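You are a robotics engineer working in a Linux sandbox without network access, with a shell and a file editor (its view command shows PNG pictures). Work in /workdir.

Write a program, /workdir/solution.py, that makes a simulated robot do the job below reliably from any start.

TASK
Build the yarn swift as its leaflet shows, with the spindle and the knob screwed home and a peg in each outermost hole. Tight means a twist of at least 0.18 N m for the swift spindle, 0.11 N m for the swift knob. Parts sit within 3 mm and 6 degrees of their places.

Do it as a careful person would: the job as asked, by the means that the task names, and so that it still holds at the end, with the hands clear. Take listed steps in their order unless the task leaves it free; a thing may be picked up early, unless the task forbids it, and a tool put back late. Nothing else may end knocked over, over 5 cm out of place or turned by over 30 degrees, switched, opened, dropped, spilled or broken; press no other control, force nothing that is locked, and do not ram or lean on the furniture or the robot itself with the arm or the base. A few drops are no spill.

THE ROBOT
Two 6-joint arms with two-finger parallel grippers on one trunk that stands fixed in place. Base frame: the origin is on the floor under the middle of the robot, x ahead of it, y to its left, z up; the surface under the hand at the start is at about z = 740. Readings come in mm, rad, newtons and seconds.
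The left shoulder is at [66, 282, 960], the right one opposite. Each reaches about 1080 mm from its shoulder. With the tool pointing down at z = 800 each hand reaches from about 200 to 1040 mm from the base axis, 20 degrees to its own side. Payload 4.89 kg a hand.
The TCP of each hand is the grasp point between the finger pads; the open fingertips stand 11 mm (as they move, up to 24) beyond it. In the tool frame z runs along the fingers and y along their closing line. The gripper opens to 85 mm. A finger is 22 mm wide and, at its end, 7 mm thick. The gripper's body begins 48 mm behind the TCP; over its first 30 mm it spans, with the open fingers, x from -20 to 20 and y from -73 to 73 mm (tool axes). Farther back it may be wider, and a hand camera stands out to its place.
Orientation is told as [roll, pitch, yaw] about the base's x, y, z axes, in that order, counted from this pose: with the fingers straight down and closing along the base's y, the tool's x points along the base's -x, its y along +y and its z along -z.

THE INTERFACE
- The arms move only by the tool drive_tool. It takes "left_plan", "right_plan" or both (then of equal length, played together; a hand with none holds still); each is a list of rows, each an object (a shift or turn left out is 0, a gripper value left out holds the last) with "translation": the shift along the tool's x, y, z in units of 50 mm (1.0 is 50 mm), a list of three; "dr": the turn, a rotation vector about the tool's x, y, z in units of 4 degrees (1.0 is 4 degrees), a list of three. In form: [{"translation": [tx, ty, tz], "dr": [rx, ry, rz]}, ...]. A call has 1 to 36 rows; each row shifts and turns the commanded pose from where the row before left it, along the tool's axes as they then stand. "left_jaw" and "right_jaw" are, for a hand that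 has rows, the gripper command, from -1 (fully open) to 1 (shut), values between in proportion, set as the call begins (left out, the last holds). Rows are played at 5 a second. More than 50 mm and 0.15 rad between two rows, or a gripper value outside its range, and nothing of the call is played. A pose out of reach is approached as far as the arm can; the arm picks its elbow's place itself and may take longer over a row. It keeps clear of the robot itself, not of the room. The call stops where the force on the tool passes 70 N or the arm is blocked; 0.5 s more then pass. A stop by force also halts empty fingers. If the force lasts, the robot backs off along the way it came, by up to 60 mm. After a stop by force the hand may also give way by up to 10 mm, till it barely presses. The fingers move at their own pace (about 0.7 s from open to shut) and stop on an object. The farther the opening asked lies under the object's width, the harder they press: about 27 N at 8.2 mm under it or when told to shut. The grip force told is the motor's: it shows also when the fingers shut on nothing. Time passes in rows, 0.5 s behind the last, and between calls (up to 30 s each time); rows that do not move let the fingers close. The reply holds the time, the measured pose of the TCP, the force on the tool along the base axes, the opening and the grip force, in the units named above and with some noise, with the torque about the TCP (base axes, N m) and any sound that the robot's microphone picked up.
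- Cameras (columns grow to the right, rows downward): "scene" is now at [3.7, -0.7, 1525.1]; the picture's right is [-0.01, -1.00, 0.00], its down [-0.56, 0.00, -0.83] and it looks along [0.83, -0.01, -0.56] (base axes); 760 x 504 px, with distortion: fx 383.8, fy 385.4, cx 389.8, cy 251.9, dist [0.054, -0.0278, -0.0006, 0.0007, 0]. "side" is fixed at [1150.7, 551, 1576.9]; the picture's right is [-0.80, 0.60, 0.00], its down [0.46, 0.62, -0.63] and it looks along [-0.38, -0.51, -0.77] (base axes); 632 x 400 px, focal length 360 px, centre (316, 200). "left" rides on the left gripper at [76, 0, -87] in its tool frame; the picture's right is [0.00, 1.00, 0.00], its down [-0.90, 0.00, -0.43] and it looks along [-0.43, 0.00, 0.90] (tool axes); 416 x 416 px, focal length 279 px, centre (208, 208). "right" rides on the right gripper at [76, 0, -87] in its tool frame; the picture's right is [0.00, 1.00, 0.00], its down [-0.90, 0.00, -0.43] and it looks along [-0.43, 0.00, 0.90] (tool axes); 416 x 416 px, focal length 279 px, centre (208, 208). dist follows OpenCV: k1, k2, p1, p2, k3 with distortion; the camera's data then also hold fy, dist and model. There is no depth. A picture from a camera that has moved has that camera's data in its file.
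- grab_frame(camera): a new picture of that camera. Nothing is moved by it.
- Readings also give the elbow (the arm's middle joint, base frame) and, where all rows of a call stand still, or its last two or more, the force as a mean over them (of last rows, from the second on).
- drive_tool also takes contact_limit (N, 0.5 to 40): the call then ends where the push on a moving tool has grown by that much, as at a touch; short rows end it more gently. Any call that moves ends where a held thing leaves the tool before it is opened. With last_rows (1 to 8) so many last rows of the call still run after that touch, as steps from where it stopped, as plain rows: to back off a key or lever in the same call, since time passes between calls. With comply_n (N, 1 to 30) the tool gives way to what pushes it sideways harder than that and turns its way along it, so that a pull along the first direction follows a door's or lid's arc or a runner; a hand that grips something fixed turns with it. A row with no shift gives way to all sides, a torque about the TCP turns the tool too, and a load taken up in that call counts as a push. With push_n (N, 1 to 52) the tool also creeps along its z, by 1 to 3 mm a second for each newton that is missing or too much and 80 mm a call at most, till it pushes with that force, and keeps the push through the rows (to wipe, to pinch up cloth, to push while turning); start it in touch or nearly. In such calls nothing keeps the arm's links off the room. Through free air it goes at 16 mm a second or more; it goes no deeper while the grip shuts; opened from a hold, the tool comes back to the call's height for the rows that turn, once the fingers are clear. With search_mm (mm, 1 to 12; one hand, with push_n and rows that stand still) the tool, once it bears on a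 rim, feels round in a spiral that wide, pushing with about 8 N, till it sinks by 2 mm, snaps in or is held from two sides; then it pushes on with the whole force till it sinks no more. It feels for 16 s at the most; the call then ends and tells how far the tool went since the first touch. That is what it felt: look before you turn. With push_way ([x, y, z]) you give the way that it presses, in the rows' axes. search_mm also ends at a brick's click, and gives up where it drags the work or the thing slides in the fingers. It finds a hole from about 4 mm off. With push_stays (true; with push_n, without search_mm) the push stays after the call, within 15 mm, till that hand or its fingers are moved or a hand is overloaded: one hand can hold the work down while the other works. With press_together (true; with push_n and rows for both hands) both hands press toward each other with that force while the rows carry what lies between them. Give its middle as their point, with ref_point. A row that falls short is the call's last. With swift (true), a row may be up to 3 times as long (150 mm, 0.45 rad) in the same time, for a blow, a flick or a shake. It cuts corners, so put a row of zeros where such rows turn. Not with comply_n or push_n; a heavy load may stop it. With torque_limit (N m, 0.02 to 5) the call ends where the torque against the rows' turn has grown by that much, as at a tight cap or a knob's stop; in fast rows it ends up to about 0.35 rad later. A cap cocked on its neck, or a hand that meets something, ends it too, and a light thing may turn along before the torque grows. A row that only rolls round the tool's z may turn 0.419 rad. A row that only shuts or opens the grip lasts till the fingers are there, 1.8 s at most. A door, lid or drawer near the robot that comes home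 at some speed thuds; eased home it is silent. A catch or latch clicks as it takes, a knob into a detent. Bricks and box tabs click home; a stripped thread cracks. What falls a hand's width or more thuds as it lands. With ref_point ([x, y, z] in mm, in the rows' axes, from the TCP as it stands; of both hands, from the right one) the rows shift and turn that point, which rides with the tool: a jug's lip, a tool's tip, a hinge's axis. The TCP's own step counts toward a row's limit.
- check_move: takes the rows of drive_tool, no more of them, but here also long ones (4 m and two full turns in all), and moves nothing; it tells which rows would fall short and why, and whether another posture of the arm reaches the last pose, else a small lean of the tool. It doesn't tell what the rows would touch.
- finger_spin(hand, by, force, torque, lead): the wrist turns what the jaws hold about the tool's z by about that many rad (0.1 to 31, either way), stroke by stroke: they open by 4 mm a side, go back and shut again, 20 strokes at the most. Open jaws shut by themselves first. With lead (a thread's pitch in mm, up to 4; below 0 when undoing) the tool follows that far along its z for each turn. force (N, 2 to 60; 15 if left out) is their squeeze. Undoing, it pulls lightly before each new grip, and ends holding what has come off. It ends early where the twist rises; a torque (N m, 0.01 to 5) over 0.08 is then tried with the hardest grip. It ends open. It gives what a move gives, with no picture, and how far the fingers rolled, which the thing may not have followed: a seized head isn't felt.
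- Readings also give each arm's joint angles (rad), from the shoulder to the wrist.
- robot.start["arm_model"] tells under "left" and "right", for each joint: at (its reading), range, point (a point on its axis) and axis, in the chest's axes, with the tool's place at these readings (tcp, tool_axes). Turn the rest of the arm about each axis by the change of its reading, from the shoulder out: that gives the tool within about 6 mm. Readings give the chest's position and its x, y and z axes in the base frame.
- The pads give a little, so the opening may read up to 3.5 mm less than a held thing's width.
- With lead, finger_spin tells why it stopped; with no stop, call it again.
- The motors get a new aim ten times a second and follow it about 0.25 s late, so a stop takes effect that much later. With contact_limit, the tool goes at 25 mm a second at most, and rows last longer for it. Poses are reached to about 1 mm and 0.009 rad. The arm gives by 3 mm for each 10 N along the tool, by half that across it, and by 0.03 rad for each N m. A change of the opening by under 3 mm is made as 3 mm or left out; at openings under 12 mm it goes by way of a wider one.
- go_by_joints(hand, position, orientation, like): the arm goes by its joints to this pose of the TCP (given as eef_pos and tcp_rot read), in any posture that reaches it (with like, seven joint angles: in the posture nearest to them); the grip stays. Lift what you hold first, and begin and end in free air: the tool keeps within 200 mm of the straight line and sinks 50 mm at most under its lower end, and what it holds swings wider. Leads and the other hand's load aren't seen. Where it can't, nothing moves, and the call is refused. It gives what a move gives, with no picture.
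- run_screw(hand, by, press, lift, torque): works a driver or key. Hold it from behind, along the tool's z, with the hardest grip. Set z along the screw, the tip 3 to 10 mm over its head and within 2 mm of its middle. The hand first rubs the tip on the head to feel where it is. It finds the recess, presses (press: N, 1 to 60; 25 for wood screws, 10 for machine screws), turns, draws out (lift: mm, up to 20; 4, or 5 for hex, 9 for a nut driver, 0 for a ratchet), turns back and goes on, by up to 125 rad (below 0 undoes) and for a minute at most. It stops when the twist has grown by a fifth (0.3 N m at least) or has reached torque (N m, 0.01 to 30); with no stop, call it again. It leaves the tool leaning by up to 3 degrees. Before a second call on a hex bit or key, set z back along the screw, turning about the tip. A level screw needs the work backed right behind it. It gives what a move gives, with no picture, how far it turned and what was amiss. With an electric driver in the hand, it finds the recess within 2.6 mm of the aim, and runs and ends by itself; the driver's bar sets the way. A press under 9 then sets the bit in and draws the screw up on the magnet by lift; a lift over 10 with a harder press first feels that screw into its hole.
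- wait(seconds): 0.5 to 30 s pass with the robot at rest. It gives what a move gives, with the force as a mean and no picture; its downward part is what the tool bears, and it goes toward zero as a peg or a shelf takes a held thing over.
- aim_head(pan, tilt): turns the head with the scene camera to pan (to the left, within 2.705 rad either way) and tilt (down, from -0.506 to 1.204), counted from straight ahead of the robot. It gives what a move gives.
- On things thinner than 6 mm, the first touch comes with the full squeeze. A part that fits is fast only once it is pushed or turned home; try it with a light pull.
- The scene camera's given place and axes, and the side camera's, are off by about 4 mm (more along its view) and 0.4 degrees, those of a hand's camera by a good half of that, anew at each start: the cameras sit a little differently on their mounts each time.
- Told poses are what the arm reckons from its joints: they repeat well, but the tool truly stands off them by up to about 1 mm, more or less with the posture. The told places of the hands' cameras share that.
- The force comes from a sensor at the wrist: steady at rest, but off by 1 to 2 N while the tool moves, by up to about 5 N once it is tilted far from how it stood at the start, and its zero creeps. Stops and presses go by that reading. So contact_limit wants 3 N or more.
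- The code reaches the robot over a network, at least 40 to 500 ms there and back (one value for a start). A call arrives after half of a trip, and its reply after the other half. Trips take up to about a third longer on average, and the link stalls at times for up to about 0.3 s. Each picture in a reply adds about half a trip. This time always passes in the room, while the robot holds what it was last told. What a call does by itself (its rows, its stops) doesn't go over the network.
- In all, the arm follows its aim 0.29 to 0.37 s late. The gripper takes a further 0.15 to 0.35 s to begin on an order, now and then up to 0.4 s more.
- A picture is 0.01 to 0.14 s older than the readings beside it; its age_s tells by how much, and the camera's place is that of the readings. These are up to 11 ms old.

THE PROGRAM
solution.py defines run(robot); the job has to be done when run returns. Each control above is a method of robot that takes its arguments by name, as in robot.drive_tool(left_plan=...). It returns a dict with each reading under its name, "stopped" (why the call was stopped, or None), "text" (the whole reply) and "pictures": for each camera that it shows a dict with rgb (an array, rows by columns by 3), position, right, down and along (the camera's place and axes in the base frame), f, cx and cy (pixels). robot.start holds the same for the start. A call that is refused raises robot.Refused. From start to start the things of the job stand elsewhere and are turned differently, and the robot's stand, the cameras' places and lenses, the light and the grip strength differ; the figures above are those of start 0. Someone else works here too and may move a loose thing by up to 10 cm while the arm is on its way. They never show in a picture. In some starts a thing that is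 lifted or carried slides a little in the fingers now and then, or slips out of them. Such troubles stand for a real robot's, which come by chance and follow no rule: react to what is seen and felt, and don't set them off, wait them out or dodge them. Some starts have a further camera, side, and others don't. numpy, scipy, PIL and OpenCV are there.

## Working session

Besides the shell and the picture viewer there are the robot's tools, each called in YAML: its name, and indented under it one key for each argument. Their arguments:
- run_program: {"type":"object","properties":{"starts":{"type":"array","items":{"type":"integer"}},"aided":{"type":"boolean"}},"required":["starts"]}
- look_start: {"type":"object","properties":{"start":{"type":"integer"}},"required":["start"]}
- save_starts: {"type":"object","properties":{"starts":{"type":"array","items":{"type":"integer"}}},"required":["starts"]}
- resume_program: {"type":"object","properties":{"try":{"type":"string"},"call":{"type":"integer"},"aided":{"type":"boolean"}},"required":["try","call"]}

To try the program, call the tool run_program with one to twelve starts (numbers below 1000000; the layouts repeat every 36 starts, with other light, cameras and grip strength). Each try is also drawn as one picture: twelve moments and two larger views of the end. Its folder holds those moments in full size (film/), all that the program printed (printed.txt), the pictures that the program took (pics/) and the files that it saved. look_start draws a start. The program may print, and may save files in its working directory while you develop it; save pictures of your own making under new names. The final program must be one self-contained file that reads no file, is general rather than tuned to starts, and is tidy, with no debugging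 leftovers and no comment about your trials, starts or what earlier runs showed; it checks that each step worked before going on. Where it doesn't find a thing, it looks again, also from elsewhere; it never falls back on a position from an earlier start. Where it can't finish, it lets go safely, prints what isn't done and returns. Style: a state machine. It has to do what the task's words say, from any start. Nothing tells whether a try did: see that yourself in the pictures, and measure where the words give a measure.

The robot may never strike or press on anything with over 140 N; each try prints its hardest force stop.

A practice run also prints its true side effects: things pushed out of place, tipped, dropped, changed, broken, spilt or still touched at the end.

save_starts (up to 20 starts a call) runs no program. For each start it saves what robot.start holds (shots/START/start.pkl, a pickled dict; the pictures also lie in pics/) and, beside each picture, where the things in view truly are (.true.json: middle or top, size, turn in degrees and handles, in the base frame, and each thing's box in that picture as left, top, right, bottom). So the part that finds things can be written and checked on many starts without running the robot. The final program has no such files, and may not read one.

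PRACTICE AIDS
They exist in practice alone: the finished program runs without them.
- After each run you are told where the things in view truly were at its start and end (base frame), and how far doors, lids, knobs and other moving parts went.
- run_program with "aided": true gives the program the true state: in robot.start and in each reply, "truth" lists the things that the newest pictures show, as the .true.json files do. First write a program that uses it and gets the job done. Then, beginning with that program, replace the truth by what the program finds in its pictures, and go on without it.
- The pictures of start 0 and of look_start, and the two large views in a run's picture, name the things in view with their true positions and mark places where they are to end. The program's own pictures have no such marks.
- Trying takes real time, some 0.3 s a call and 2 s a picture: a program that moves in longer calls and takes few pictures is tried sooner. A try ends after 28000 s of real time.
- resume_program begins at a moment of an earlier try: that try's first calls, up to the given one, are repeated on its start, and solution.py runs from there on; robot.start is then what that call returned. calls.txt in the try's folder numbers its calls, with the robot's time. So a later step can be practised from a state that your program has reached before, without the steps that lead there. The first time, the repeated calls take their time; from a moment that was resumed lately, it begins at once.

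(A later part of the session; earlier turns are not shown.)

```bash
cd /workdir && cat src/f_planning.py
```

```text
# --------------------------------------------------------------------------
# The scene, and planning grips and paths in it
# --------------------------------------------------------------------------

APPROACH = 45.0  # the straight stretch before a grip and after letting go
CARRY_HEIGHT = 38.0
CROSSWISE = pose(rotation=turn(UP * np.pi / 2)) @ FLIP


class Scene:
    """Where everything is believed to be. A pose of None means that it has to be looked for."""

    def __init__(self):
        self.board = Part("board", BOARD, pose((800, 100, BOARD_TOP - BOARD_SIZE[2] / 2)))
        self.holder, self.leaflet = Part("peg holder", HOLDER), Part("leaflet", LEAFLET)
        self.foot, self.cross_foot = Part("swift foot", SWIFT_FOOT), Part("cross foot", CROSS_FOOT)
        self.spindle, self.knob = Part("spindle", SPINDLE), Part("knob", KNOB)
        self.arms = [Part("arm", ARM) for _ in range(2)]
        self.washers = [Part("washer", WASHER) for _ in range(2)]
        self.pegs = [Part("peg", PEG) for _ in range(4)]
        self.parts = [self.foot, self.cross_foot, *self.arms, *self.pegs, self.spindle, *self.washers, self.knob]
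        self.built = []  # the parts that are in their places
        self.site = None  # the swift foot's place

    def things(self, *without):
        everything = [*self.parts, self.holder, self.board, self.leaflet]
        return [thing for thing in everything if thing.pose is not None and thing not in without]

    def loose(self):
        return [part for part in self.parts if part not in self.built]

    def in_holder(self, part):
        return part.shape is PEG and part.axis[2] > 0.95 and self.holder.distance(part.position - 42 * UP) < 0

    def room_at_site(self, site, shape, points):
        """How much nearer than it should a loose part (its points) is to where the swift will stand."""
        local = np.abs((points - site[..., None, :3, 3]) @ site[..., :3, :3])[..., :2]
        along, across = local.max(-1), local.min(-1)
        reach, margin = (172, 16) if shape in (WASHER, KNOB) else (120, 28)
        return np.hypot(np.maximum(along - reach, 0), np.maximum(across - 20, 0)).min(-1) - margin

    def room_for_swift(self, part):
        site = self.foot.pose if self.built else self.site
        return self.room_at_site(site, part.shape, carry(part.pose, part.shape.surface))

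    def in_the_way(self, but):
        """The loose parts that lie where the swift is to stand, and a knob that lies so that it could roll off."""
        parts = [part for part in self.loose() if part is not but and not self.in_holder(part)
                 and (self.room_for_swift(part) < 0 or part is self.knob and abs(part.axis[2]) < 0.5)]
        return sorted(parts, key=lambda part: part is not self.knob)

    def choose_site(self):
        """A place on the board that both hands reach well and that calls for the least clearing."""
        sites = np.array([self.board.pose @ pose((x, y, 13.5), turn(UP * yaw * DEG))
                          for x, y, yaw in grid(range(-80, 41, 10), range(-130, 131, 10), range(0, 90, 15))])
        ends = carry(inverse(self.board.pose) @ sites, grid((-120, 120), (-20, 20), [0]))
        ends = np.concatenate([ends, carry(inverse(self.board.pose) @ sites @ CROSSWISE,
                                           grid((-120, 120), (-20, 20), [0]))], 1)
        sites = sites[np.all(np.abs(ends[..., :2]) < BOARD_SIZE[:2] / 2 - 8, (1, 2))]
        spots = carry(sites, np.vstack([[0, 0, 90], ring(PEG_RADIUS, 100, 4)]))
        tools = moved(np.broadcast_to(pose(rotation=TOOL_DOWN), (*spots.shape[:2], 4, 4)), spots)
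        left, right = ((np.maximum(Posture(side, tools).stretch - 700, 0) / 110) ** 2 for side in (1, -1))
        cost = 2 * np.minimum(left, right)[:, 0] + 0.3 * (left + right)[:, 0] + np.minimum(left, right).mean(1)
        for part in self.loose():
            if part.shape is PEG:
                cost += np.maximum(225 - norm(sites[:, :2, 3] - part.position[:2]), 0) / 15
            elif part is not self.foot:
                room = self.room_at_site(sites, part.shape, carry(part.pose, part.shape.surface))
                cost += np.where(room < 4, 3.0 if part.shape.is_bar else 2.0, 0.5 * np.exp(-np.abs(room) / 15))
        cost += 20 * (self.room_at_site(sites, HOLDER, carry(self.holder.pose, HOLDER.surface)) < 10)
        sites = [sites[cost.argmin()] @ pose(rotation=turn(UP * quarter * np.pi / 2)) for quarter in range(4)]
        self.site = max(sites, key=lambda site: site[:3, 0] @ self.foot.pose[:3, 0])

    def free_places(self, part, rotation):
        """A few poses, well apart, for putting the part aside turned like this: [(pose, cost)]."""
        spots = carry(self.board.pose, grid(range(-140, 141, 20), range(-340, 341, 20), [0])) * [1, 1, 0]
        poses = moved(np.broadcast_to(laid(part.shape, (0, 0), rotation, BOARD_TOP), (len(spots), 4, 4)), spots)
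        points = carry(poses, part.shape.surface[::3])
        local = carry(inverse(self.board.pose), points.reshape(-1, 3)).reshape(points.shape)
        edge = (BOARD_SIZE[:2] / 2 - np.abs(local[..., :2])).min((1, 2)) + 60 * part.shape.is_bar
        room = np.min([other.distance(points).min(-1) for other in self.things(part, self.board)], 0)
        if part is not self.foot:
            site = self.foot.pose if self.built else self.site
            room = np.minimum(room, self.room_at_site(site, part.shape, points) + 5)
        reach = sum(np.maximum(norm(spots[:, :2] - [60, 420 * side]) - 850, 0) for side in (1, -1))
        costs = 2 * np.exp(-room / 30) + 2 * np.exp(-edge / 25) + reach / 100 + norm((spots - part.position)[:, :2]) / 600
        costs[(room < 12) | (edge < 15)] = np.inf
        places = []
        while len(places) < 4 and np.isfinite(costs.min()):
            places.append((poses[costs.argmin()], costs.min()))
            costs[norm(spots - spots[costs.argmin()]) < 110] = np.inf
        return places


@dataclass
class Grip:
    """A part's pose in the tool frame, and its width between the pads."""
    at: np.ndarray
    width: float
    cost: float
    lean: float


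@dataclass
class Move:
    """A hand takes a part by a grip, opened by so much, and brings it to a goal."""
    hand: Hand
    part: Part
    grip: Grip
    opening: float
    goal: np.ndarray
    cost: float


def grip_at(tip, along, closing, width, cost, lean):
    """The grip whose fingers point along and end at tip, all in the part's frame."""
    return Grip(inverse(pose(tip - along * fingertip(width), axes(along, np.cross(closing, along)))), width, cost, lean)


def bar_grips(shape, rotation, leans=(0, 8, -8, 18, -18, 30, -30)):
    """The grips from above on a bar that is turned like this."""
    size, upright = shape.size, 2 if abs(rotation[2, 2]) > abs(rotation[2, 1]) else 1
    upper, closing = np.eye(3)[upright] * np.sign(rotation[2, upright]), np.eye(3)[3 - upright]
    deep = min(size[upright] - 2.5, 16)
    if upright == 1:
        holds = [(36, deep, 0), (60, deep, 1)]
    elif upper[2] > 0:
        holds = [(0, deep, 0), (20, deep - 2, 1), (45, deep - 4, 2), (70, deep - 4, 3)]
    else:
        holds = [(0, 9, 0), (35, deep - 2, 1), (60, deep - 4, 2)]
    return [grip_at(AHEAD * place + upper * (size[upright] / 2 - depth + 11 * np.sin(abs(lean))),
                    turn(closing * lean) @ -upper, way * closing, size[3 - upright], cost + abs(lean), lean)
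            for offset, depth, cost in holds for place in {offset, -offset}
            for lean in np.array(leans) * DEG for way in (1, -1)]


def round_grips(shape, rotation):
    """The grips from above, across the band, on a round part that is turned like this."""
    (low, high, width), axis = shape.band, rotation[:, 2]
    band = np.linspace(low, high, 29)[:, None] * UP
    level = bearing(rotation.T @ np.cross(axis, UP if abs(axis[2]) < 0.999 else AHEAD))
    tilt = angle_between(axis, UP) / DEG
    leans = np.unique(np.append(np.arange(-180, 180, 15), [8, -8, tilt, -tilt]).round()) * DEG
    stations = {PEG: (12, 0), SPINDLE: (-14.5, -10)}.get(shape, ((low + high) / 2,))
    grips = []
    for lean in leans:
        closings = [heading(level + i * 15 * DEG) for i in range(24)]
        closings = [closing for closing in closings if abs(rotation[2] @ closing) < 0.45
                    and rotation[2] @ turn(closing * lean) @ UP > 0.68]
        offsets = (0,) if not lean else (0, 5, -5, 8, -8) if shape is WASHER else (0, 5, -5)
        for station, depth, offset in grid(stations, (24, 14, 9, 6, 2.5, 1, 0), offsets) if closings else ():
            along = turn(LEFT * lean) @ -UP
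            tip = UP * station + along * depth + np.cross(LEFT, along) * offset
            grip = grip_at(tip, along, LEFT, width, 0, lean)
            touch = carry(grip.at, band) - UP * fingertip(width)
            overlap = (high - low) * np.mean((np.abs(touch[:, 0]) < 10) & (touch[:, 2] < 0) & (touch[:, 2] > -36))
            bulk = gripper_spheres(width)
            bulk = bulk[bulk[:, 3] > 0]
            if overlap > 4 and (shape.distance(carry(inverse(grip.at), bulk[:, :3])) - bulk[:, 3]).min() > 2:
                cost = (1.5 * (1 - min(overlap, 24) / min(high - low, 24)) + abs(offset) / 25
                        + 0.03 * max(8 - depth, 0) + 0.01 * abs(station - stations[0]))
                grips += [Grip(grip.at @ pose(rotation=turn(UP * (np.pi / 2 - bearing(closing)))), width,
                               cost + 2 * abs(rotation[2] @ closing), lean) for closing in closings]
    return grips


def end_grips(part):
    """The grips on the end faces of a lying spindle, knob or washer, for where its band is blocked."""
    if part.shape not in (SPINDLE, KNOB, WASHER) or abs(part.axis[2]) > 0.3:
        return []
    heights = np.concatenate([body.corners[:, 2] for body, colour in part.shape.bodies if colour != "steel"])
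    middle, upper = UP * (heights.min() + heights.max()) / 2, unit(part.pose[2, :3] * [1, 1, 0])
    return [grip_at(middle + (5.5 if part.shape is SPINDLE else -3) * outward, -outward, way * UP,
                    np.ptp(heights), 1 + abs(lean), lean)
            for lean in np.array([0, 15, -15, 30, -30]) * DEG for outward in [turn(UP * lean) @ upper]
            for way in (1, -1)]


def grips_on(part):
    return (bar_grips if part.shape.is_bar else round_grips)(part.shape, part.pose[:3, :3])


def goals_at(shape, places):
    """All the poses that are as good as these for a part of this shape; both are lists of (pose, cost)."""
    count = 2 if shape.is_bar else 24
    return [(at @ pose(rotation=turn(UP * 2 * np.pi * i / count)), cost) for at, cost in places for i in range(count)]


class Planner:
    def __init__(self, scene, hands):
        self.scene, self.hands = scene, hands
        self.tried = []  # (hand, tool pose) of each grip and hold so far

    def other(self, hand):
        return self.hands[hand is self.hands[0]]

    def room(self, hand, tools, gap, *without):
        return clearance(*hand.spheres(tools, gap), self.scene.things(*without), 25.0)

    def staleness(self, hand, tools):
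        """A cost on poses that the hand has tried before, so that a new try goes another way."""
        return sum(1.5 * ((norm(tools[:, :3, 3] - tool[:3, 3]) < 20) & (norm(tools[:, :3, 0] - tool[:3, 0]) < 0.4))
                   for who, tool in self.tried if who is hand)

    def cramp(self, hand, tools, gap, width, part):
        """The cost of the tight places for fingers that come to these poses and shut; inf where they can't."""
        tools = np.asarray(tools)
        ways = np.stack([backed(tools, back) for back in (0, 9, 20, 32, APPROACH)], 1)
        sides = np.minimum(self.room(hand, ways, gap, part, self.scene.board).min(-1),
                           self.room(hand, tools, width, part, self.scene.board))
        below = clearance(*hand.spheres(tools, width), [self.scene.board], 25.0)
        possible = (np.minimum(sides, below) > 0.9) & Posture(hand.side, ways).reachable.all(-1)
        return np.where(possible, np.exp(-sides / 4) + 0.5 * np.exp(-below / 2), np.inf)

    def picks(self, hand, part, grips, onward):
        """The grips by which the hand can take the part, cheapest first with their onward costs.

        Yields (least cost in all, cost of the pick, grip, opening).
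        """
        tools = np.array([part.pose @ inverse(grip.at) for grip in grips])
        costs = Posture(hand.side, tools).strain() + [grip.cost for grip in grips] + self.staleness(hand, tools)
        least = costs + onward
        order = [i for i in np.argsort(least) if np.isfinite(least[i])]
        for start in range(0, len(order), 40):
            batch, width = order[start:start + 40], grips[0].width
            cramps = np.array([self.cramp(hand, tools[batch], width + extra, width, part) + penalty
                               for extra, penalty in ((16, 0), (8, 0.5))])
            for i, cramp in zip(batch, cramps.T):
                if np.isfinite(cramp.min()):
                    yield least[i], costs[i] + cramp.min(), grips[i], width + (16, 8)[cramp.argmin()]

    @staticmethod
    def goal_costs(hand, part, grip, goals, rise):
        """The tool poses for a part that is held by this grip at the goals, and what each costs the arm."""
        tools = np.array([goal for goal, _ in goals]) @ inverse(grip.at)
        costs = Posture(hand.side, tools).strain() + [cost for _, cost in goals]
        costs += 3 * np.abs(tools[:, 2, 1]) * (not part.shape.is_bar)
        costs[~Posture(hand.side, moved(tools, UP * rise)).reachable | (tools[:, 2, 2] > -0.66)] = np.inf
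        return tools, costs

    def delivery(self, hand, part, grip, goals, rise, roll):
        """The cheapest of the goals (pose, cost) for a part that is held by this grip: (cost, pose)."""
        tools, costs = self.goal_costs(hand, part, grip, goals, rise)
        costs += 0.15 * np.abs(Posture(hand.side, tools).roll - roll)
        order = [i for i in np.argsort(costs)[:24] if np.isfinite(costs[i])]
        if not order:
            return np.inf, None
        above = np.stack([moved(tools[order], UP * height) for height in np.arange(10, rise + 10, 12)], 1)
        costs = costs[order] + self.cramp(hand, tools[order], grip.width + 10, grip.width, part)
        costs[self.room(hand, above, grip.width, part).min(-1) < 2] = np.inf
        return costs.min(), goals[order[costs.argmin()]][0]

    def move(self, part, goals, rise, grips, hands=None):
        """The best way to bring a part by one of the grips down onto one of the goals from this height, or None."""
        best = Move(None, part, None, 0, None, np.inf)
        kinds = [tuple(grip.at[:3, 2:].round(2).flat) for grip in grips]  # alike but for a turn about the part's axis
        for hand in (hands or self.hands) if grips and goals else []:
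            onward = {kind: self.goal_costs(hand, part, grip, goals, rise)[1].min()
                      for kind, grip in dict(zip(kinds, grips)).items()}
            picks = self.picks(hand, part, grips, [onward[kind] for kind in kinds])
            for least, cost, grip, opening in itertools.islice(picks, 50):
                if least >= best.cost:
                    break
                roll = Posture(hand.side, part.pose @ inverse(grip.at)).roll
                rest, goal = self.delivery(hand, part, grip, goals, rise, roll)
                if cost + rest < best.cost:
                    best = Move(hand, part, grip, opening, goal, cost + rest)
        return best if best.hand else None

    def handover(self, part, goals):
        """Two moves that turn a bar over: one hand holds it upright, the other takes it by the other face."""
        here, shape, options = part.pose, part.shape, []
        for giver, end, shift in itertools.product(self.hands, (1, -1), (0, 150, -150)):
            taker, face = self.other(giver), LEFT * giver.side * np.sign(here[2, 2])
            upright = pose((self.scene.board.position[0] - 90, shift, 900 + shape.size[0] / 2), axes(face, UP * end))
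            part.pose = here
            give = self.move(part, [(upright, 0)], 10, bar_grips(shape, here[:3, :3], (45, -45)), [giver])
            if give:
                tool, part.pose = upright @ inverse(give.grip.at), upright
                grips = [grip for grip in bar_grips(shape, goals[0][0][:3, :3], (45, -45))
                         for other in [upright @ inverse(grip.at)] if abs(other[2, 3] - tool[2, 3]) > 50
                         and self.apart(taker, other, grip.width + 16, giver.spheres(tool, grip.width)) > 14]
                take = self.move(part, goals, CARRY_HEIGHT, grips, [taker])
                options += [(give.cost + take.cost, (give, take))] if take else []
        part.pose = here
        return min(options, key=first, default=(0, None))[1]

    def hindrance(self, part):
        """A loose part that leans on this one, or else the nearest that may keep the fingers from it."""
        raised = np.vstack([carry(moved(part.pose, UP * rise), part.shape.surface) for rise in (5, 15, 30)])
        rooms = {other: min(other.distance(raised).min(),
                            min(Part("", part.shape, moved(part.pose, UP * rise)).distance(
                                carry(other.pose, other.shape.surface)).min() for rise in (5, 15, 30)))
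                 for other in self.scene.loose() if other is not part and not self.scene.in_holder(other)}
        return min(rooms.items(), key=lambda item: item[1], default=(None, np.inf))

    def apart(self, hand, tools, gap, spheres):
        """The room between the hand's arm at these poses and those spheres."""
        points, radii = hand.spheres(tools, gap)
        mine, theirs = (np.flatnonzero((r > 0) | (np.arange(len(r)) % 7 == 0)) for r in (radii, spheres[1]))
        points, radii = points[..., mine, :], radii[mine]
        room = np.full(points.shape[:-2], 100.0)
        low, high = points.reshape(-1, 3).min(0) - 170, points.reshape(-1, 3).max(0) + 170
        for middle, radius in zip(spheres[0][theirs], spheres[1][theirs]):
            if np.all((middle > low) & (middle < high)):
                room = np.minimum(room, (norm(points - middle) - radii).min(-1) - radius)
        return room

    def is_clear(self, hand, tool):
        """Whether the hand, with what it holds, has room at this pose."""
        points = carry(tool @ hand.grip, hand.held.shape.surface)
        return min(self.room(hand, tool, hand.gap, hand.held),
                   clearance(points, 0.0, self.scene.things(hand.held))) > 12

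    def path(self, hand, end, gap):
        """Waypoints of the lowest clear way to a tool pose, or None."""
        start, held = hand.aim, hand.held
        inward = unit([60, 420 * hand.side, 0] - end[:3, 3] * [1, 1, 0]), unit(-start[:3, 3] * [1, 1, 0])
        routes = [[end]]
        for rise, pull in grid((0, 20, 45, 75, 110, 150, 200), (0, 70)):
            height = max(start[2, 3], end[2, 3]) + rise
            routes.append([moved(start, UP * (height - start[2, 3]) + pull * inward[1]),
                           moved(end, UP * (height - end[2, 3]) + pull * inward[0]), end])
        for margin, route in itertools.product((12.0, 5.0), routes):
            tools = [start]
            for waypoint in route:
                tools += sweep(hand.side, tools[-1], waypoint, 12, 0.06)
            tools = np.array(tools)
            posture = Posture(hand.side, tools)
            if not np.all(posture.reachable | (posture.stretch <= posture.stretch[0]) & ~posture.reachable[0]):
                continue
            room = self.room(hand, tools, gap, held)
            if held:
                room = np.minimum(room, clearance(carry(tools @ hand.grip, held.shape.surface), 0.0,
                                                  self.scene.things(held), 25.0))
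            room = np.minimum(room, self.apart(hand, tools, gap, self.other(hand).spheres()) - 8)
            needed = margin
            for i in (0, -1):
                away = norm(tools[:, :2, 3] - tools[i, :2, 3]) + 100 * norm(tools[:, :3, 0] - tools[i, :3, 0])
                needed = np.minimum(needed, min(room[i], margin) - 1.5 + 0.3 * away)
            if np.all(room >= needed) and room[-1] > 0:
                return [w for w, before in zip(route, [start] + route) if np.abs(w - before).max() > 1e-6] or [end]
        return None

    def viewpoints(self, hand, points, distance, count, without=(), slant=0.0):
        """Tool poses, far apart, from which the hand's camera sees these points: (cost, poses)."""
        middle = points.mean(0)
        outward = unit((middle - [60, 420 * hand.side, 0]) * [1, 1, 0])
        ray = CAMERA_MOUNT[:3, :3] @ [0, np.sin(slant), np.cos(slant)]
        tools, costs = [], []
        for azimuth, lean, scale in grid(range(-180, 180, 30), (0, 15, 30), (1, 1.25, 1.6)):
            rotation = turn(np.cross(outward, UP) * lean * DEG) @ turn(UP * azimuth * DEG) @ TOOL_DOWN
            tools.append(pose(middle - rotation @ (CAMERA_MOUNT[:3, 3] + ray * distance * scale), rotation))
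            costs.append(1.5 * (scale - 1) + abs(azimuth) / 900)
        tools = np.array(tools)
        eyes = (tools @ CAMERA_MOUNT)[:, :3, 3]
        steps = np.cumsum(np.linspace(3, 10, 20))
        rays = points[:, None] + steps[:, None] * unit(eyes[:, None] - points)[:, :, None]
        local = (points - eyes[:, None]) @ (tools @ CAMERA_MOUNT)[:, :3, :3]
        right, down = np.moveaxis(local[..., :2] / local[..., 2:], -1, 0)
        hidden = ((clearance(rays, 0.0, self.scene.things(*without), 1.0) < 0)
                  | (np.abs(right) > 0.7) | (down < -0.7) | (down > 0.3))
        costs = costs + Posture(hand.side, tools).strain() + 4 * hidden.mean(-1)
        costs[self.room(hand, tools, WIDEST) < 14] = np.inf
        chosen, total = [], 0.0
        for _ in range(count):
            best = costs.argmin()
            chosen.append(tools[best])
            total += costs[best]
            costs = costs + 3 * np.maximum(1 - angle_between(eyes - middle, eyes[best] - middle) / (45 * DEG), 0)
        rolls = Posture(hand.side, chosen).roll
        order = np.argsort(rolls * np.sign(rolls.mean() - Posture(hand.side, hand.aim).roll + 1e-6))
        return total, [chosen[i] for i in order]

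    def hold(self, hand, screwing):
        """Where the shut hand can press a foot down while the other hand spins at that pose: (cost, pose)."""
        foot, tools, tip = self.scene.foot.pose, [], gripper_spheres(0.0)
        tip = tip[tip[:, 3] == 0, :3]
        for quarter, azimuth, lean, roll in grid(range(4), (0, 45, -45, 75, -75, 90, -90), (45, 52, 58), range(4)):
            outward = foot[:3, :3] @ heading(quarter * np.pi / 2)
            away = turn(UP * azimuth * DEG) @ outward
            along = -away * np.sin(lean * DEG) - UP * np.cos(lean * DEG)
            rotation = axes(along, away) @ turn(UP * roll * np.pi / 2)
            heights = tip @ rotation[2]
            lowest = tip[heights < heights.min() + 0.1].mean(0)
            spot = foot[:3, 3] + 103 * outward + 13 * np.sin(azimuth * DEG) * np.cross(UP, outward) + 9 * UP
            tools.append(pose(spot - rotation @ lowest, rotation))
        tools = np.array(tools)
        tools = tools[Posture(hand.side, tools).reachable & Posture(hand.side, backed(tools, 70)).reachable]
        if not len(tools):
            return np.inf, None
        spinning = self.other(hand).spheres([screwing @ pose(rotation=turn(UP * i * np.pi / 6)) for i in range(12)], 50)
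        spinning = spinning[0].reshape(-1, 3), np.tile(spinning[1], 12)
        ways = np.stack([backed(moved(tools, 4 * UP), back) for back in (-4, 10, 25, 45, 70)], 1)
        room = np.minimum(self.room(hand, ways, 0.0, self.scene.foot, self.scene.cross_foot).min(-1),
                          self.apart(hand, tools, 0.0, spinning) - 6)
        posture = Posture(hand.side, tools)
        sideways = np.sum(tools[:, :3, 2] * posture.across, -1)
        costs = np.where(room > 3, posture.strain() + 4 * np.exp(-room / 8) + 2 * sideways ** 4, np.inf)
        costs = costs + self.staleness(hand, tools)
        return costs.min(), tools[costs.argmin()]

    def turning(self, arms, change):
        """A hand and a pose from which it can grip one of the arms and turn them like this."""
        options = []
        for hand, arm, place, way in itertools.product(self.hands, arms, (85, -85), (1, -1)):
            tool = pose(arm.position + place * arm.pose[:3, 0] + UP * (fingertip(30) - 4),
                        axes(-UP, way * arm.pose[:3, 0]))
            cost = Posture(hand.side, [tool, change @ tool]).strain().sum() + self.cramp(hand, [tool], 46, 30, arm)[0]
            options.append((cost, hand, tool))
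        cost, hand, tool = min(options, key=first)
        if not np.isfinite(cost):
            raise Setback("there is no room to turn the arms")
        return hand, tool
```

```bash
cd /workdir && cat src/g_skills.py
```

```text
# --------------------------------------------------------------------------
# Skills: looking, picking, placing and screwing
# --------------------------------------------------------------------------

NUDGES = [np.zeros((1, 3)), ring(1.1, 0, 6), ring(2.1, 0, 11)]  # tried in turn where a part does not go in


@dataclass
class Seat:
    """A part's place on the part that carries it, or on the board if there is none.

    Coming down, the part meets its hole or notch at the height entry and is let go at the height drop.
    With feel, the carrier stands firm enough for the hand to feel round for the hole.
    """
    carrier: Part
    offset: np.ndarray
    entry: float = 0.0
    drop: float = 0.0
    feel: bool = False

    @property
    def pose(self):
        return self.carrier.pose @ self.offset if self.carrier else self.offset

    def goals(self, shape):
        return goals_at(shape, [(moved(self.pose, UP * self.drop), 0.0)])


class Worker:
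    def __init__(self, robot):
        self.robot, self.scene = robot, Scene()
        self.hands = [Hand(robot, "left", 1), Hand(robot, "right", -1)]
        self.planner = Planner(self.scene, self.hands)
        self.pressing = None  # the hand that holds the feet down

    # Moving

    @staticmethod
    def rest_pose(hand):
        return pose((480, 400 * hand.side, 1020), TOOL_DOWN)

    def is_parked(self, hand):
        return norm(hand.tool[:3, 3] - self.rest_pose(hand)[:3, 3]) < 10

    def park(self, hand):
        if not self.is_parked(hand):
            self.go(hand, self.rest_pose(hand))

    def go(self, hand, end, gap=None):
        """Takes the hand through free air. The fingers open on the way if there is room, else at its end."""
        gap = hand.gap if gap is None else gap
        opens_late = gap > hand.gap + 1 and self.planner.room(hand, hand.tool, gap) < 12
        for on_the_way in [hand.gap] if opens_late else [gap, min(gap, hand.gap)]:
            route = self.planner.path(hand, end, on_the_way)
            if route:
                break
        else:
            raise Setback(f"there is no clear way for the {hand.name} hand")
        hand.drive(*route, step=25 if hand.held else 45, gap=on_the_way if abs(on_the_way - hand.gap) > 1 else None)
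        if norm(hand.tool[:3, 3] - end[:3, 3]) > 2:
            hand.drive(end)
        if norm(hand.tool[:3, 3] - end[:3, 3]) > 5:
            raise Setback(f"the {hand.name} hand fell short")
        if gap > on_the_way + 1:
            hand.set_gap(gap)

    def travel(self, hand, end, gap=None):
        other = self.planner.other(hand)
        if other is not self.pressing and not other.held:
            self.park(other)
        self.go(hand, end, gap)

    # Looking

    def picture(self, hand):
        reply = self.robot.grab_frame(camera=hand.name)
        return View(reply["pictures"][hand.name], hand.camera, self.scene.board, hand)

    def pictures_from(self, hand, tools):
        views = []
        for tool in tools:
            self.travel(hand, tool, None if hand.held else WIDEST)
            views.append(self.picture(hand))
        return views

    def look_at(self, part, count=2):
        """Close pictures of a part, by the hand that sees it best."""
        distance = 250 if part.shape.is_bar else 215 if part.shape is PEG else 190
        if part.shape.is_bar:
            points = carry(part.pose, grid((-0.5, 0, 0.5), (-0.5, 0.5), [0]) * part.shape.size)
        else:
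            points = carry(part.pose, part.shape.surface[::len(part.shape.surface) // 12])
        points += (part.position + 2 * UP) - points.mean(0)
        options = [(*self.planner.viewpoints(hand, points, distance, count, [part], -0.2 * part.shape.is_bar), hand)
                   for hand in self.hands]
        cost, tools, hand = min(options, key=lambda option: option[0] + 0.7 * self.is_parked(option[2]))
        if not np.isfinite(cost):
            raise Setback(f"the {part.name} lies where the hands cannot look at it", part)
        return self.pictures_from(hand, tools)

    def overview(self, hand, variant=0):
        """Pictures from above of the hand's half of the board; each variant looks from elsewhere."""
        tools = []
        for x, y in ((-110, 330), (90, 330), (90, 110), (-110, 110)):
            point = self.scene.board.position + [x, y * hand.side, 0]
            for lean in range(15 * (x > 0), 50, 8):
                rotation = turn(LEFT * -lean * DEG) @ turn(UP * variant * 1.1 * hand.side) @ TOOL_DOWN
                eye = CAMERA_MOUNT[:3, 3] + (400 - 20 * variant) * CAMERA_MOUNT[:3, :3] @ unit([0, -0.22, 1])
                tool = pose(point - rotation @ eye, rotation)
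                if Posture(hand.side, tool).reachable and self.planner.room(hand, tool, WIDEST) > 20:
                    tools.append(tool)
                    break
        return self.pictures_from(hand, tools)

    def calibrate(self, hand, views):
        """Learns how the hand's camera really sits, from a bar seen from five sides."""
        scene = self.scene
        for shape in (ARM, CROSS_FOOT)[::hand.side]:
            target = Part("bar", shape)
            if search(target, views, [], scene.board) > 0.7 and abs(target.axis[2]) > 0.99:
                break
        else:
            raise Setback("no bar lies flat for checking the camera")
        target.pose = rested(target, scene.board)
        tools = []
        for azimuth, back, height in ((-100, 30, 165), (-50, 90, 215), (0, 30, 165), (50, 90, 215), (100, 30, 165)):
            options = [pose(target.position + [-back - more, 0, height], turn(UP * azimuth * DEG) @ TOOL_DOWN)
                       for more in (0, 40, 80)]
            tools += [tool for tool in options if Posture(hand.side, tool).reachable][:1]
        if fit([target], self.pictures_from(hand, tools), (), RESTING, (10, 8, 5, 3, 2, 2), hand.camera) < 0.7:
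            hand.camera.correction = np.eye(4)
            raise Setback(f"the {hand.name} camera could not be checked")

    def find_missing(self, views):
        """Looks for the parts whose places are not known, on the board and on top of other things."""
        scene = self.scene
        for part in scene.loose():
            finds = []
            for lift in (0, 20, 45, 70) if part.pose is None else ():
                finds.append((search(part, views, scene.things(scene.leaflet), scene.board, lift), part.pose))
                if finds[-1][0] > 0.72:
                    break
            if finds:
                part.pose = max(finds, key=first)[1]

    def survey(self, views=None):
        """Brings the whole scene up to date."""
        scene = self.scene
        for variant in (0, 1, -1):
            views = views or [view for hand in self.hands for view in self.overview(hand, variant)]
            if scene.built and self.refit_swift(views) < GOOD_FIT:
                self.find_swift(views)
            for part in scene.loose():
                if part.pose is not None and self.refit(part, best_views(views, part.position)) < GOOD_FIT:
                    part.pose = None
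            if scene.holder.pose is not None:
                self.refit(scene.holder, best_views(views, scene.holder.position))
            self.find_missing(views)
            missing = [part for part in scene.parts if part.pose is None]
            if not missing:
                return views
            views = None
        raise Setback(f"the {missing[0].name} is nowhere to be seen")

    def others(self, *parts):
        scene = self.scene
        return scene.things(scene.leaflet, scene.board, *parts, *(hand.held for hand in self.hands))

    def refit(self, part, views, *without):
        """Fits a part that should lie as it did, within a few mm of where it is believed to be."""
        return fit([part], views, self.others(part, *without), (3, 3, *RESTING[2:5], 0.05), (8, 5, 3, 2))

    def refit_swift(self, views):
        """Fits what is built: the feet with what is fast on them, then the arms, which turn freely."""
        foot, built = self.scene.foot, self.scene.built
        turning = [part for part in built if part.shape in (ARM, PEG)]
        fast, fits = [part for part in built if part not in turning], []
        level = UP * (rested(foot, self.scene.board)[2, 3] - foot.position[2])
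        for shift, reaches, least, doubt in ((2, (5, 3, 2), 40, 0.0), (15, (16, 10, 5, 3, 2), 80, 0.08)):
            trial = [Part(part.name, part.shape, moved(part.pose, level)) for part in fast]
            leeway = (shift, shift, 0.2, *RESTING[3:5], shift / 60)
            score = fit(trial, views, self.others(*built) + turning, leeway, reaches, least=least)
            fits.append((score - doubt, trial))
            if fits[-1][0] > 0.75:
                break
        score, trial = max(fits, key=first)
        if score > GOOD_FIT - 0.1:
            for part in turning:
                part.pose = moved(part.pose, trial[0].position - foot.position)
            for part, fitted in zip(fast, trial):
                part.pose = fitted.pose
        poses, trials = [part.pose for part in turning], []
        for angle in np.array([0, 8, -8, 16, -16, 26, -26, 38, -38]) * DEG if turning else ():
            for part, at in zip(turning, poses):
                part.pose = turned(at, turn(UP * angle), foot.position)
            trials.append((fit(turning, views, self.others(), (0.005, 0.005, *RESTING[2:])),
                           [part.pose for part in turning]))
            if trials[-1][0] > 0.65:
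                break
        for part, at in zip(turning, max(trials + [(GOOD_FIT - 0.1, poses)], key=first)[1]):
            part.pose = at
        return score

    def find_swift(self, views):
        """Looks for what is built, should it have been moved as a whole."""
        scene, trials = self.scene, []
        poses, cells = [part.pose for part in scene.built], work_area(scene.board)
        for shape, height in ((SWIFT_FOOT, 18), (ARM, 72)):
            known = [part for part in scene.loose() if part.pose is not None]
            image = colour_map(views, shape.colour, cells, [BOARD_TOP + height], known)
            for x, y, yaw in peaks(image, cells, *shape.size[:2], np.arange(0, np.pi, 3 * DEG), 3):
                change = turned(np.eye(4), turn(UP * wrap(yaw - bearing(poses[0][:3, 0]), np.pi / 2)), poses[0][:3, 3])
                for part, at in zip(scene.built, poses):
                    part.pose = moved(change @ at, [x - poses[0][0, 3], y - poses[0][1, 3], 0])
                trials.append((self.refit_swift(views), [part.pose for part in scene.built]))
        score, found = max(trials, key=first, default=(0.0, poses))
        for part, at in zip(scene.built, found if score > GOOD_FIT else poses):
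            part.pose = at

    def locate(self, part):
        """Finds out from close by how a loose part lies."""
        scene = self.scene
        for _ in range(4):
            if part.pose is None:
                self.survey()
            views, before = self.look_at(part, 3 if part.shape in (SPINDLE, KNOB) else 2), part.pose
            lift = max(carry(before, part.shape.surface)[:, 2].min() - ground(scene.board, part.position), 0)
            yaw = bearing(before[:3, 0] if part.shape.is_bar else before[:3, 2])
            score = recognise(part, views, self.others(part), scene.board,
                              carry(before, part.shape.middle[None])[0], yaw, lift)
            if score > GOOD_FIT + 0.1 and norm(part.position - before[:3, 3]) < 20:
                return
            if score < GOOD_FIT + 0.1:
                search(part, views, self.others(part), scene.board)
        raise Setback(f"the {part.name} could not be made out", part)

    def height_in_seat(self, part, seat, views, heights=(0.0,)):
        """How far above its seat the part is seen to sit, or None if it is not there or is askew."""
        trials = []
        for height in {*heights, seat.entry / 2, seat.entry}:
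            trial = Part(part.name, part.shape, moved(seat.pose, UP * height))
            trials.append((fit([trial], views, self.others(part), (2, 2, 5, 0.04, 0.04, 0.04), (6, 4, 3, 2)), trial))
        score, best = max(trials, key=first)
        error = best.position - seat.pose[:3, 3]
        askew = angle_between(best.axis, seat.pose[:3, 2]) > (2.5 if part.shape.is_bar else 8) * DEG
        if score > GOOD_FIT and norm(error[:2]) < (5 if part.shape in (SPINDLE, PEG) else 2.5) and not askew:
            return error[2]
        return None

    # Picking and placing

    def grasp(self, move):
        """Checks once more that the part is there, and shuts the fingers on it."""
        hand, part, grip = move.hand, move.part, move.grip
        self.planner.tried.append((hand, part.pose @ inverse(grip.at)))
        self.travel(hand, backed(part.pose @ inverse(grip.at), APPROACH), move.opening)
        seen = Part(part.name, part.shape, part.pose)
        score = fit([seen], [self.picture(hand)], self.others(part), (0.4, 0.4, 0.4, 1e-5, 1e-5, 0.02), (8, 5, 3, 2))
        if score < GOOD_FIT - 0.1 or norm(seen.position - part.position) > 5:
            raise Setback(f"the {part.name} is not where it was")
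        part.pose = moved(seen.pose, UP * (part.position[2] - seen.position[2]))
        tool = part.pose @ inverse(grip.at)
        hand.drive(backed(tool, 30))
        if hand.drive(tool, step=4, contact_limit=6) and norm(hand.tool[:3, 3] - tool[:3, 3]) > 2:
            hand.drive(backed(tool, APPROACH), step=15)
            raise Setback(f"the fingers met something on their way to the {part.name}")
        hand.set_gap(0)
        if not -3.5 < hand.gap - grip.width < 2.5:
            hand.set_gap(move.opening)
            hand.drive(backed(tool, APPROACH), step=15)
            raise Setback(f"the fingers did not get the {part.name} right")
        held, hand.origin = inverse(hand.tool) @ part.pose, part.pose
        held[1, 3] = grip.at[1, 3]
        hand.take(part, pose(held[:3, 3], grip.at[:3, :3]))

    def pick(self, move):
        self.grasp(move)
        self.lift(move.hand)

    def turn_over(self, give, take):
        self.pick(give)
        self.travel(give.hand, give.goal @ inverse(give.hand.grip))
        self.refit_grip(give.hand, self.picture(give.hand))
        self.grasp(take)
        self.release(give.hand)
        self.put_down(take.hand, take.goal)

    def lift(self, hand):
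        """Raises the held part to where it can be carried, and off the spindle if it is on it."""
        part, spindle = hand.held, self.scene.spindle
        rise = CARRY_HEIGHT
        if spindle in self.scene.built and norm((part.position - spindle.position)[:2]) < 25:
            rise = max(spindle.position[2] + 60 - carry(part.pose, part.shape.surface)[:, 2].min(), 10)
        hand.drive(moved(hand.aim, UP * rise), step=10)

    def refit_grip(self, hand, view):
        """Sees how the held part sits; it may have slid along the pads or swung between them."""
        part, rotation = hand.held, hand.tool[:3, :3]
        trial = Part(part.name, part.shape, hand.tool @ hand.taken)
        score = fit([trial], [view], (), (1.5, 0.7, 0.4, 0.005, 0.015, 0.005), frame=rotation @ hand.level)
        at, slid = trial.pose if score > GOOD_FIT - 0.1 else part.pose, []
        for slide, angle in ((0, 0), (5, 0), (10, 0), (0, 12), (0, -12), (5, 25), (5, -25)) if score < 0.8 else ():
            trial.pose = moved(turned(part.pose, turn(rotation[:, 1] * angle * DEG), hand.tool[:3, 3]), -UP * slide)
            slid.append((fit([trial], [view], (), (2.5, 0.7, 4, 0.005, 0.08, 0.005),
                             frame=axes(UP, np.cross(rotation[:, 1], UP))), trial.pose))
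        if slid and max(map(first, slid)) > max(score + 0.08, GOOD_FIT + 0.1):
            at = max(slid, key=first)[1]
            hand.taken = inverse(hand.tool) @ at
        hand.grip, part.pose = inverse(hand.tool) @ at, at

    def sight(self, hand, seat, hover):
        """From over the seat and from beside it, sees where the held part and the seat are to each other."""
        mouth = seat.pose[:3, 3] + UP * (seat.entry + hand.held.shape.surface[:, 2].min())

        def off_view(tool):
            x, y, z = carry(inverse(tool @ CAMERA_MOUNT), mouth[None])[0]
            return abs(abs(x / z) - 0.22) + abs(y / z + 0.3)

        asides = sorted((moved(hover, shift) for shift in ring(62, 10, 12)), key=off_view)
        asides = (tool for tool in asides if Posture(hand.side, tool).reachable and self.planner.is_clear(hand, tool))
        views = self.pictures_from(hand, [*itertools.islice(asides, 1), hover])
        self.refit_grip(hand, views[-1])
        if self.refit_swift(views) < GOOD_FIT - 0.1 and hand.held.shape is not PEG:
            raise Setback("the swift is not where it was")
        if hand.held.shape is PEG:
            arm = Part("arm", ARM, seat.carrier.pose)
            if fit([arm], views, self.others(seat.carrier), (1.5, 1.5, 1, 0.003, 0.02, 0.02), (5, 3, 2)) < GOOD_FIT:
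                raise Setback("the arm is not where it was")
            return arm.pose @ seat.offset
        return seat.pose

    def aim_at(self, hand, at):
        """Brings the held part to a pose, its lower end as exactly as the arm's steps allow."""
        hand.drive(at @ inverse(hand.grip), step=10)
        end = np.array([[0, 0, hand.held.shape.surface[:, 2].min()]])
        for _ in range(2):
            error = (carry(at, end) - carry(hand.held.pose, end))[0] * [1, 1, 0]
            if np.abs(error).max() > 0.55:
                hand.drive(moved(hand.aim, np.round(error)))

    def lower(self, hand, height, step):
        """Goes straight down till the held part is at this height or touches; tells whether it touched."""
        way = hand.held.position[2] - height
        return way > 0.5 and hand.drive(moved(hand.aim, -UP * way), step=step, contact_limit=4)

    def come_down(self, hand, seat, level):
        """Lowers the held part from just over its seat, whose height is level; tells whether it went in.

        A bar that has reached the chamfers of its notch slides home when it is let go.
        """
        part, bottom = hand.held, level + (seat.drop - 1 if seat.drop else -4)
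        home = level + seat.drop + min((seat.entry - seat.drop) / 2, 3)
        if not self.lower(hand, level + max(seat.entry - 6, seat.drop - 1), 1.0):
            self.lower(hand, bottom, 2.0)
        if seat.feel and part.position[2] > home:
            touch = part.position[2]
            hand.press_down(8, rows=6)
            if home < part.position[2] < touch - 3:
                self.lower(hand, bottom, 2.0)
        if seat.feel and part.position[2] > home:
            hand.press_down(8, search_mm=4)
        return part.position[2] < (level + part.shape.size[2] / 2 + 1.5 if part.shape.is_bar else home)

    def set_in(self, hand, seat, goal):
        """Brings the held part down into its seat, turned as in goal."""
        part = hand.held
        twist = pose(rotation=seat.pose[:3, :3].T @ goal[:3, :3])
        for nudges in NUDGES:
            hover = moved(seat.pose @ twist, UP * max(seat.entry + 22, CARRY_HEIGHT)) @ inverse(hand.grip)
            at = self.sight(hand, seat, hover) @ twist
            tool = moved(at, UP * (seat.drop + 2)) @ inverse(hand.grip)
            if not Posture(hand.side, tool).reachable or self.planner.room(hand, tool, hand.gap, part) < -2:
                raise Setback(f"the {part.name} has shifted too far in the fingers")
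            for nudge in nudges[:1] if seat.feel else nudges:
                self.aim_at(hand, moved(at, UP * (seat.entry + 4) + nudge))
                if self.come_down(hand, seat, at[2, 3]):
                    return
                hand.drive(moved(hand.aim, UP * (at[2, 3] + seat.entry + 4 - part.position[2])), step=8)
        raise Setback(f"the {part.name} does not go into its place")

    def release(self, hand):
        part, width = hand.held, hand.gap
        inside = fingertip(width) - carry(hand.grip, part.shape.surface[::3])[:, 2].min()
        hand.let_go(width + 10)
        self.withdraw(hand, min(max(inside + 10, 25), 75))

    def withdraw(self, hand, distance):
        hand.drive(backed(hand.aim, distance), step=15)

    def put_down(self, hand, goal):
        part = hand.held
        self.travel(hand, moved(goal, UP * CARRY_HEIGHT) @ inverse(hand.grip))
        self.refit_grip(hand, self.picture(hand))
        into_holder = self.scene.in_holder(Part(part.name, part.shape, goal))
        for nudge in np.vstack(NUDGES) if into_holder else NUDGES[0]:
            self.aim_at(hand, moved(goal, UP * (19 if into_holder else 9) + nudge))
            self.lower(hand, goal[2, 3] - 8, 1.5)
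            if not into_holder or part.position[2] < goal[2, 3] + 5:
                break
            hand.drive(moved(hand.aim, UP * 7), step=8)
        self.release(hand)
        part.pose = goal

    # Screwing

    def press_feet(self, hand, tool):
        above = moved(tool, 4 * UP)
        self.planner.tried.append((hand, tool))
        self.travel(hand, backed(above, 70), 0.0)
        self.pressing = hand
        hand.drive(backed(above, 20), step=15)
        if hand.drive(above, step=4, contact_limit=5) or not hand.drive(moved(tool, -6 * UP), step=1.5, contact_limit=4):
            raise Setback("the fingers did not come down on the foot")
        hand.press_down(15, rows=8, push_stays=True)

    def free_feet(self):
        hand, self.pressing = self.pressing, None
        if hand:
            hand.drive(moved(hand.aim, 5 * UP), backed(moved(hand.aim, 5 * UP), 70), step=15)
            self.park(hand)

    def screw(self, part, depth, lead, torque, undo=False):
        """One hand holds the feet while the other turns the part down; tells whether it came tight.

        The fingertips reach depth below the part's middle.
        """
        scene, width = self.scene, part.shape.band[2]

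        def place():
            return np.append(scene.foot.position[:2], part.position[2] - depth + fingertip(width))

        options = []
        for hand in self.hands:
            tool = with_roll(hand.side, place(), -UP, 0.0)
            cost, press = self.planner.hold(self.planner.other(hand), tool)
            options.append((cost + Posture(hand.side, backed(tool, APPROACH)).strain(), hand, tool, press))
        cost, hand, tool, press = min(options, key=first)
        if not np.isfinite(cost):
            raise Setback(f"there is no room to hold the feet and turn the {part.name}")
        self.press_feet(self.planner.other(hand), press)
        self.travel(hand, backed(tool, 65), width + 16)
        self.refit_swift([self.picture(hand)])
        tool = pose(place(), tool[:3, :3])
        hand.drive(backed(tool, 35))
        if hand.drive(tool, step=4, contact_limit=6):
            self.withdraw(hand, 65)
            raise Setback(f"the fingers met something on their way to the {part.name}")
        if undo:
            hand.spin(-4 * np.pi, -lead, 0.5)
        tight = any(hand.spin(by, lead, torque) for by in (28, 20, 14))
        self.withdraw(hand, 75)
        self.free_feet()
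        return tight
```

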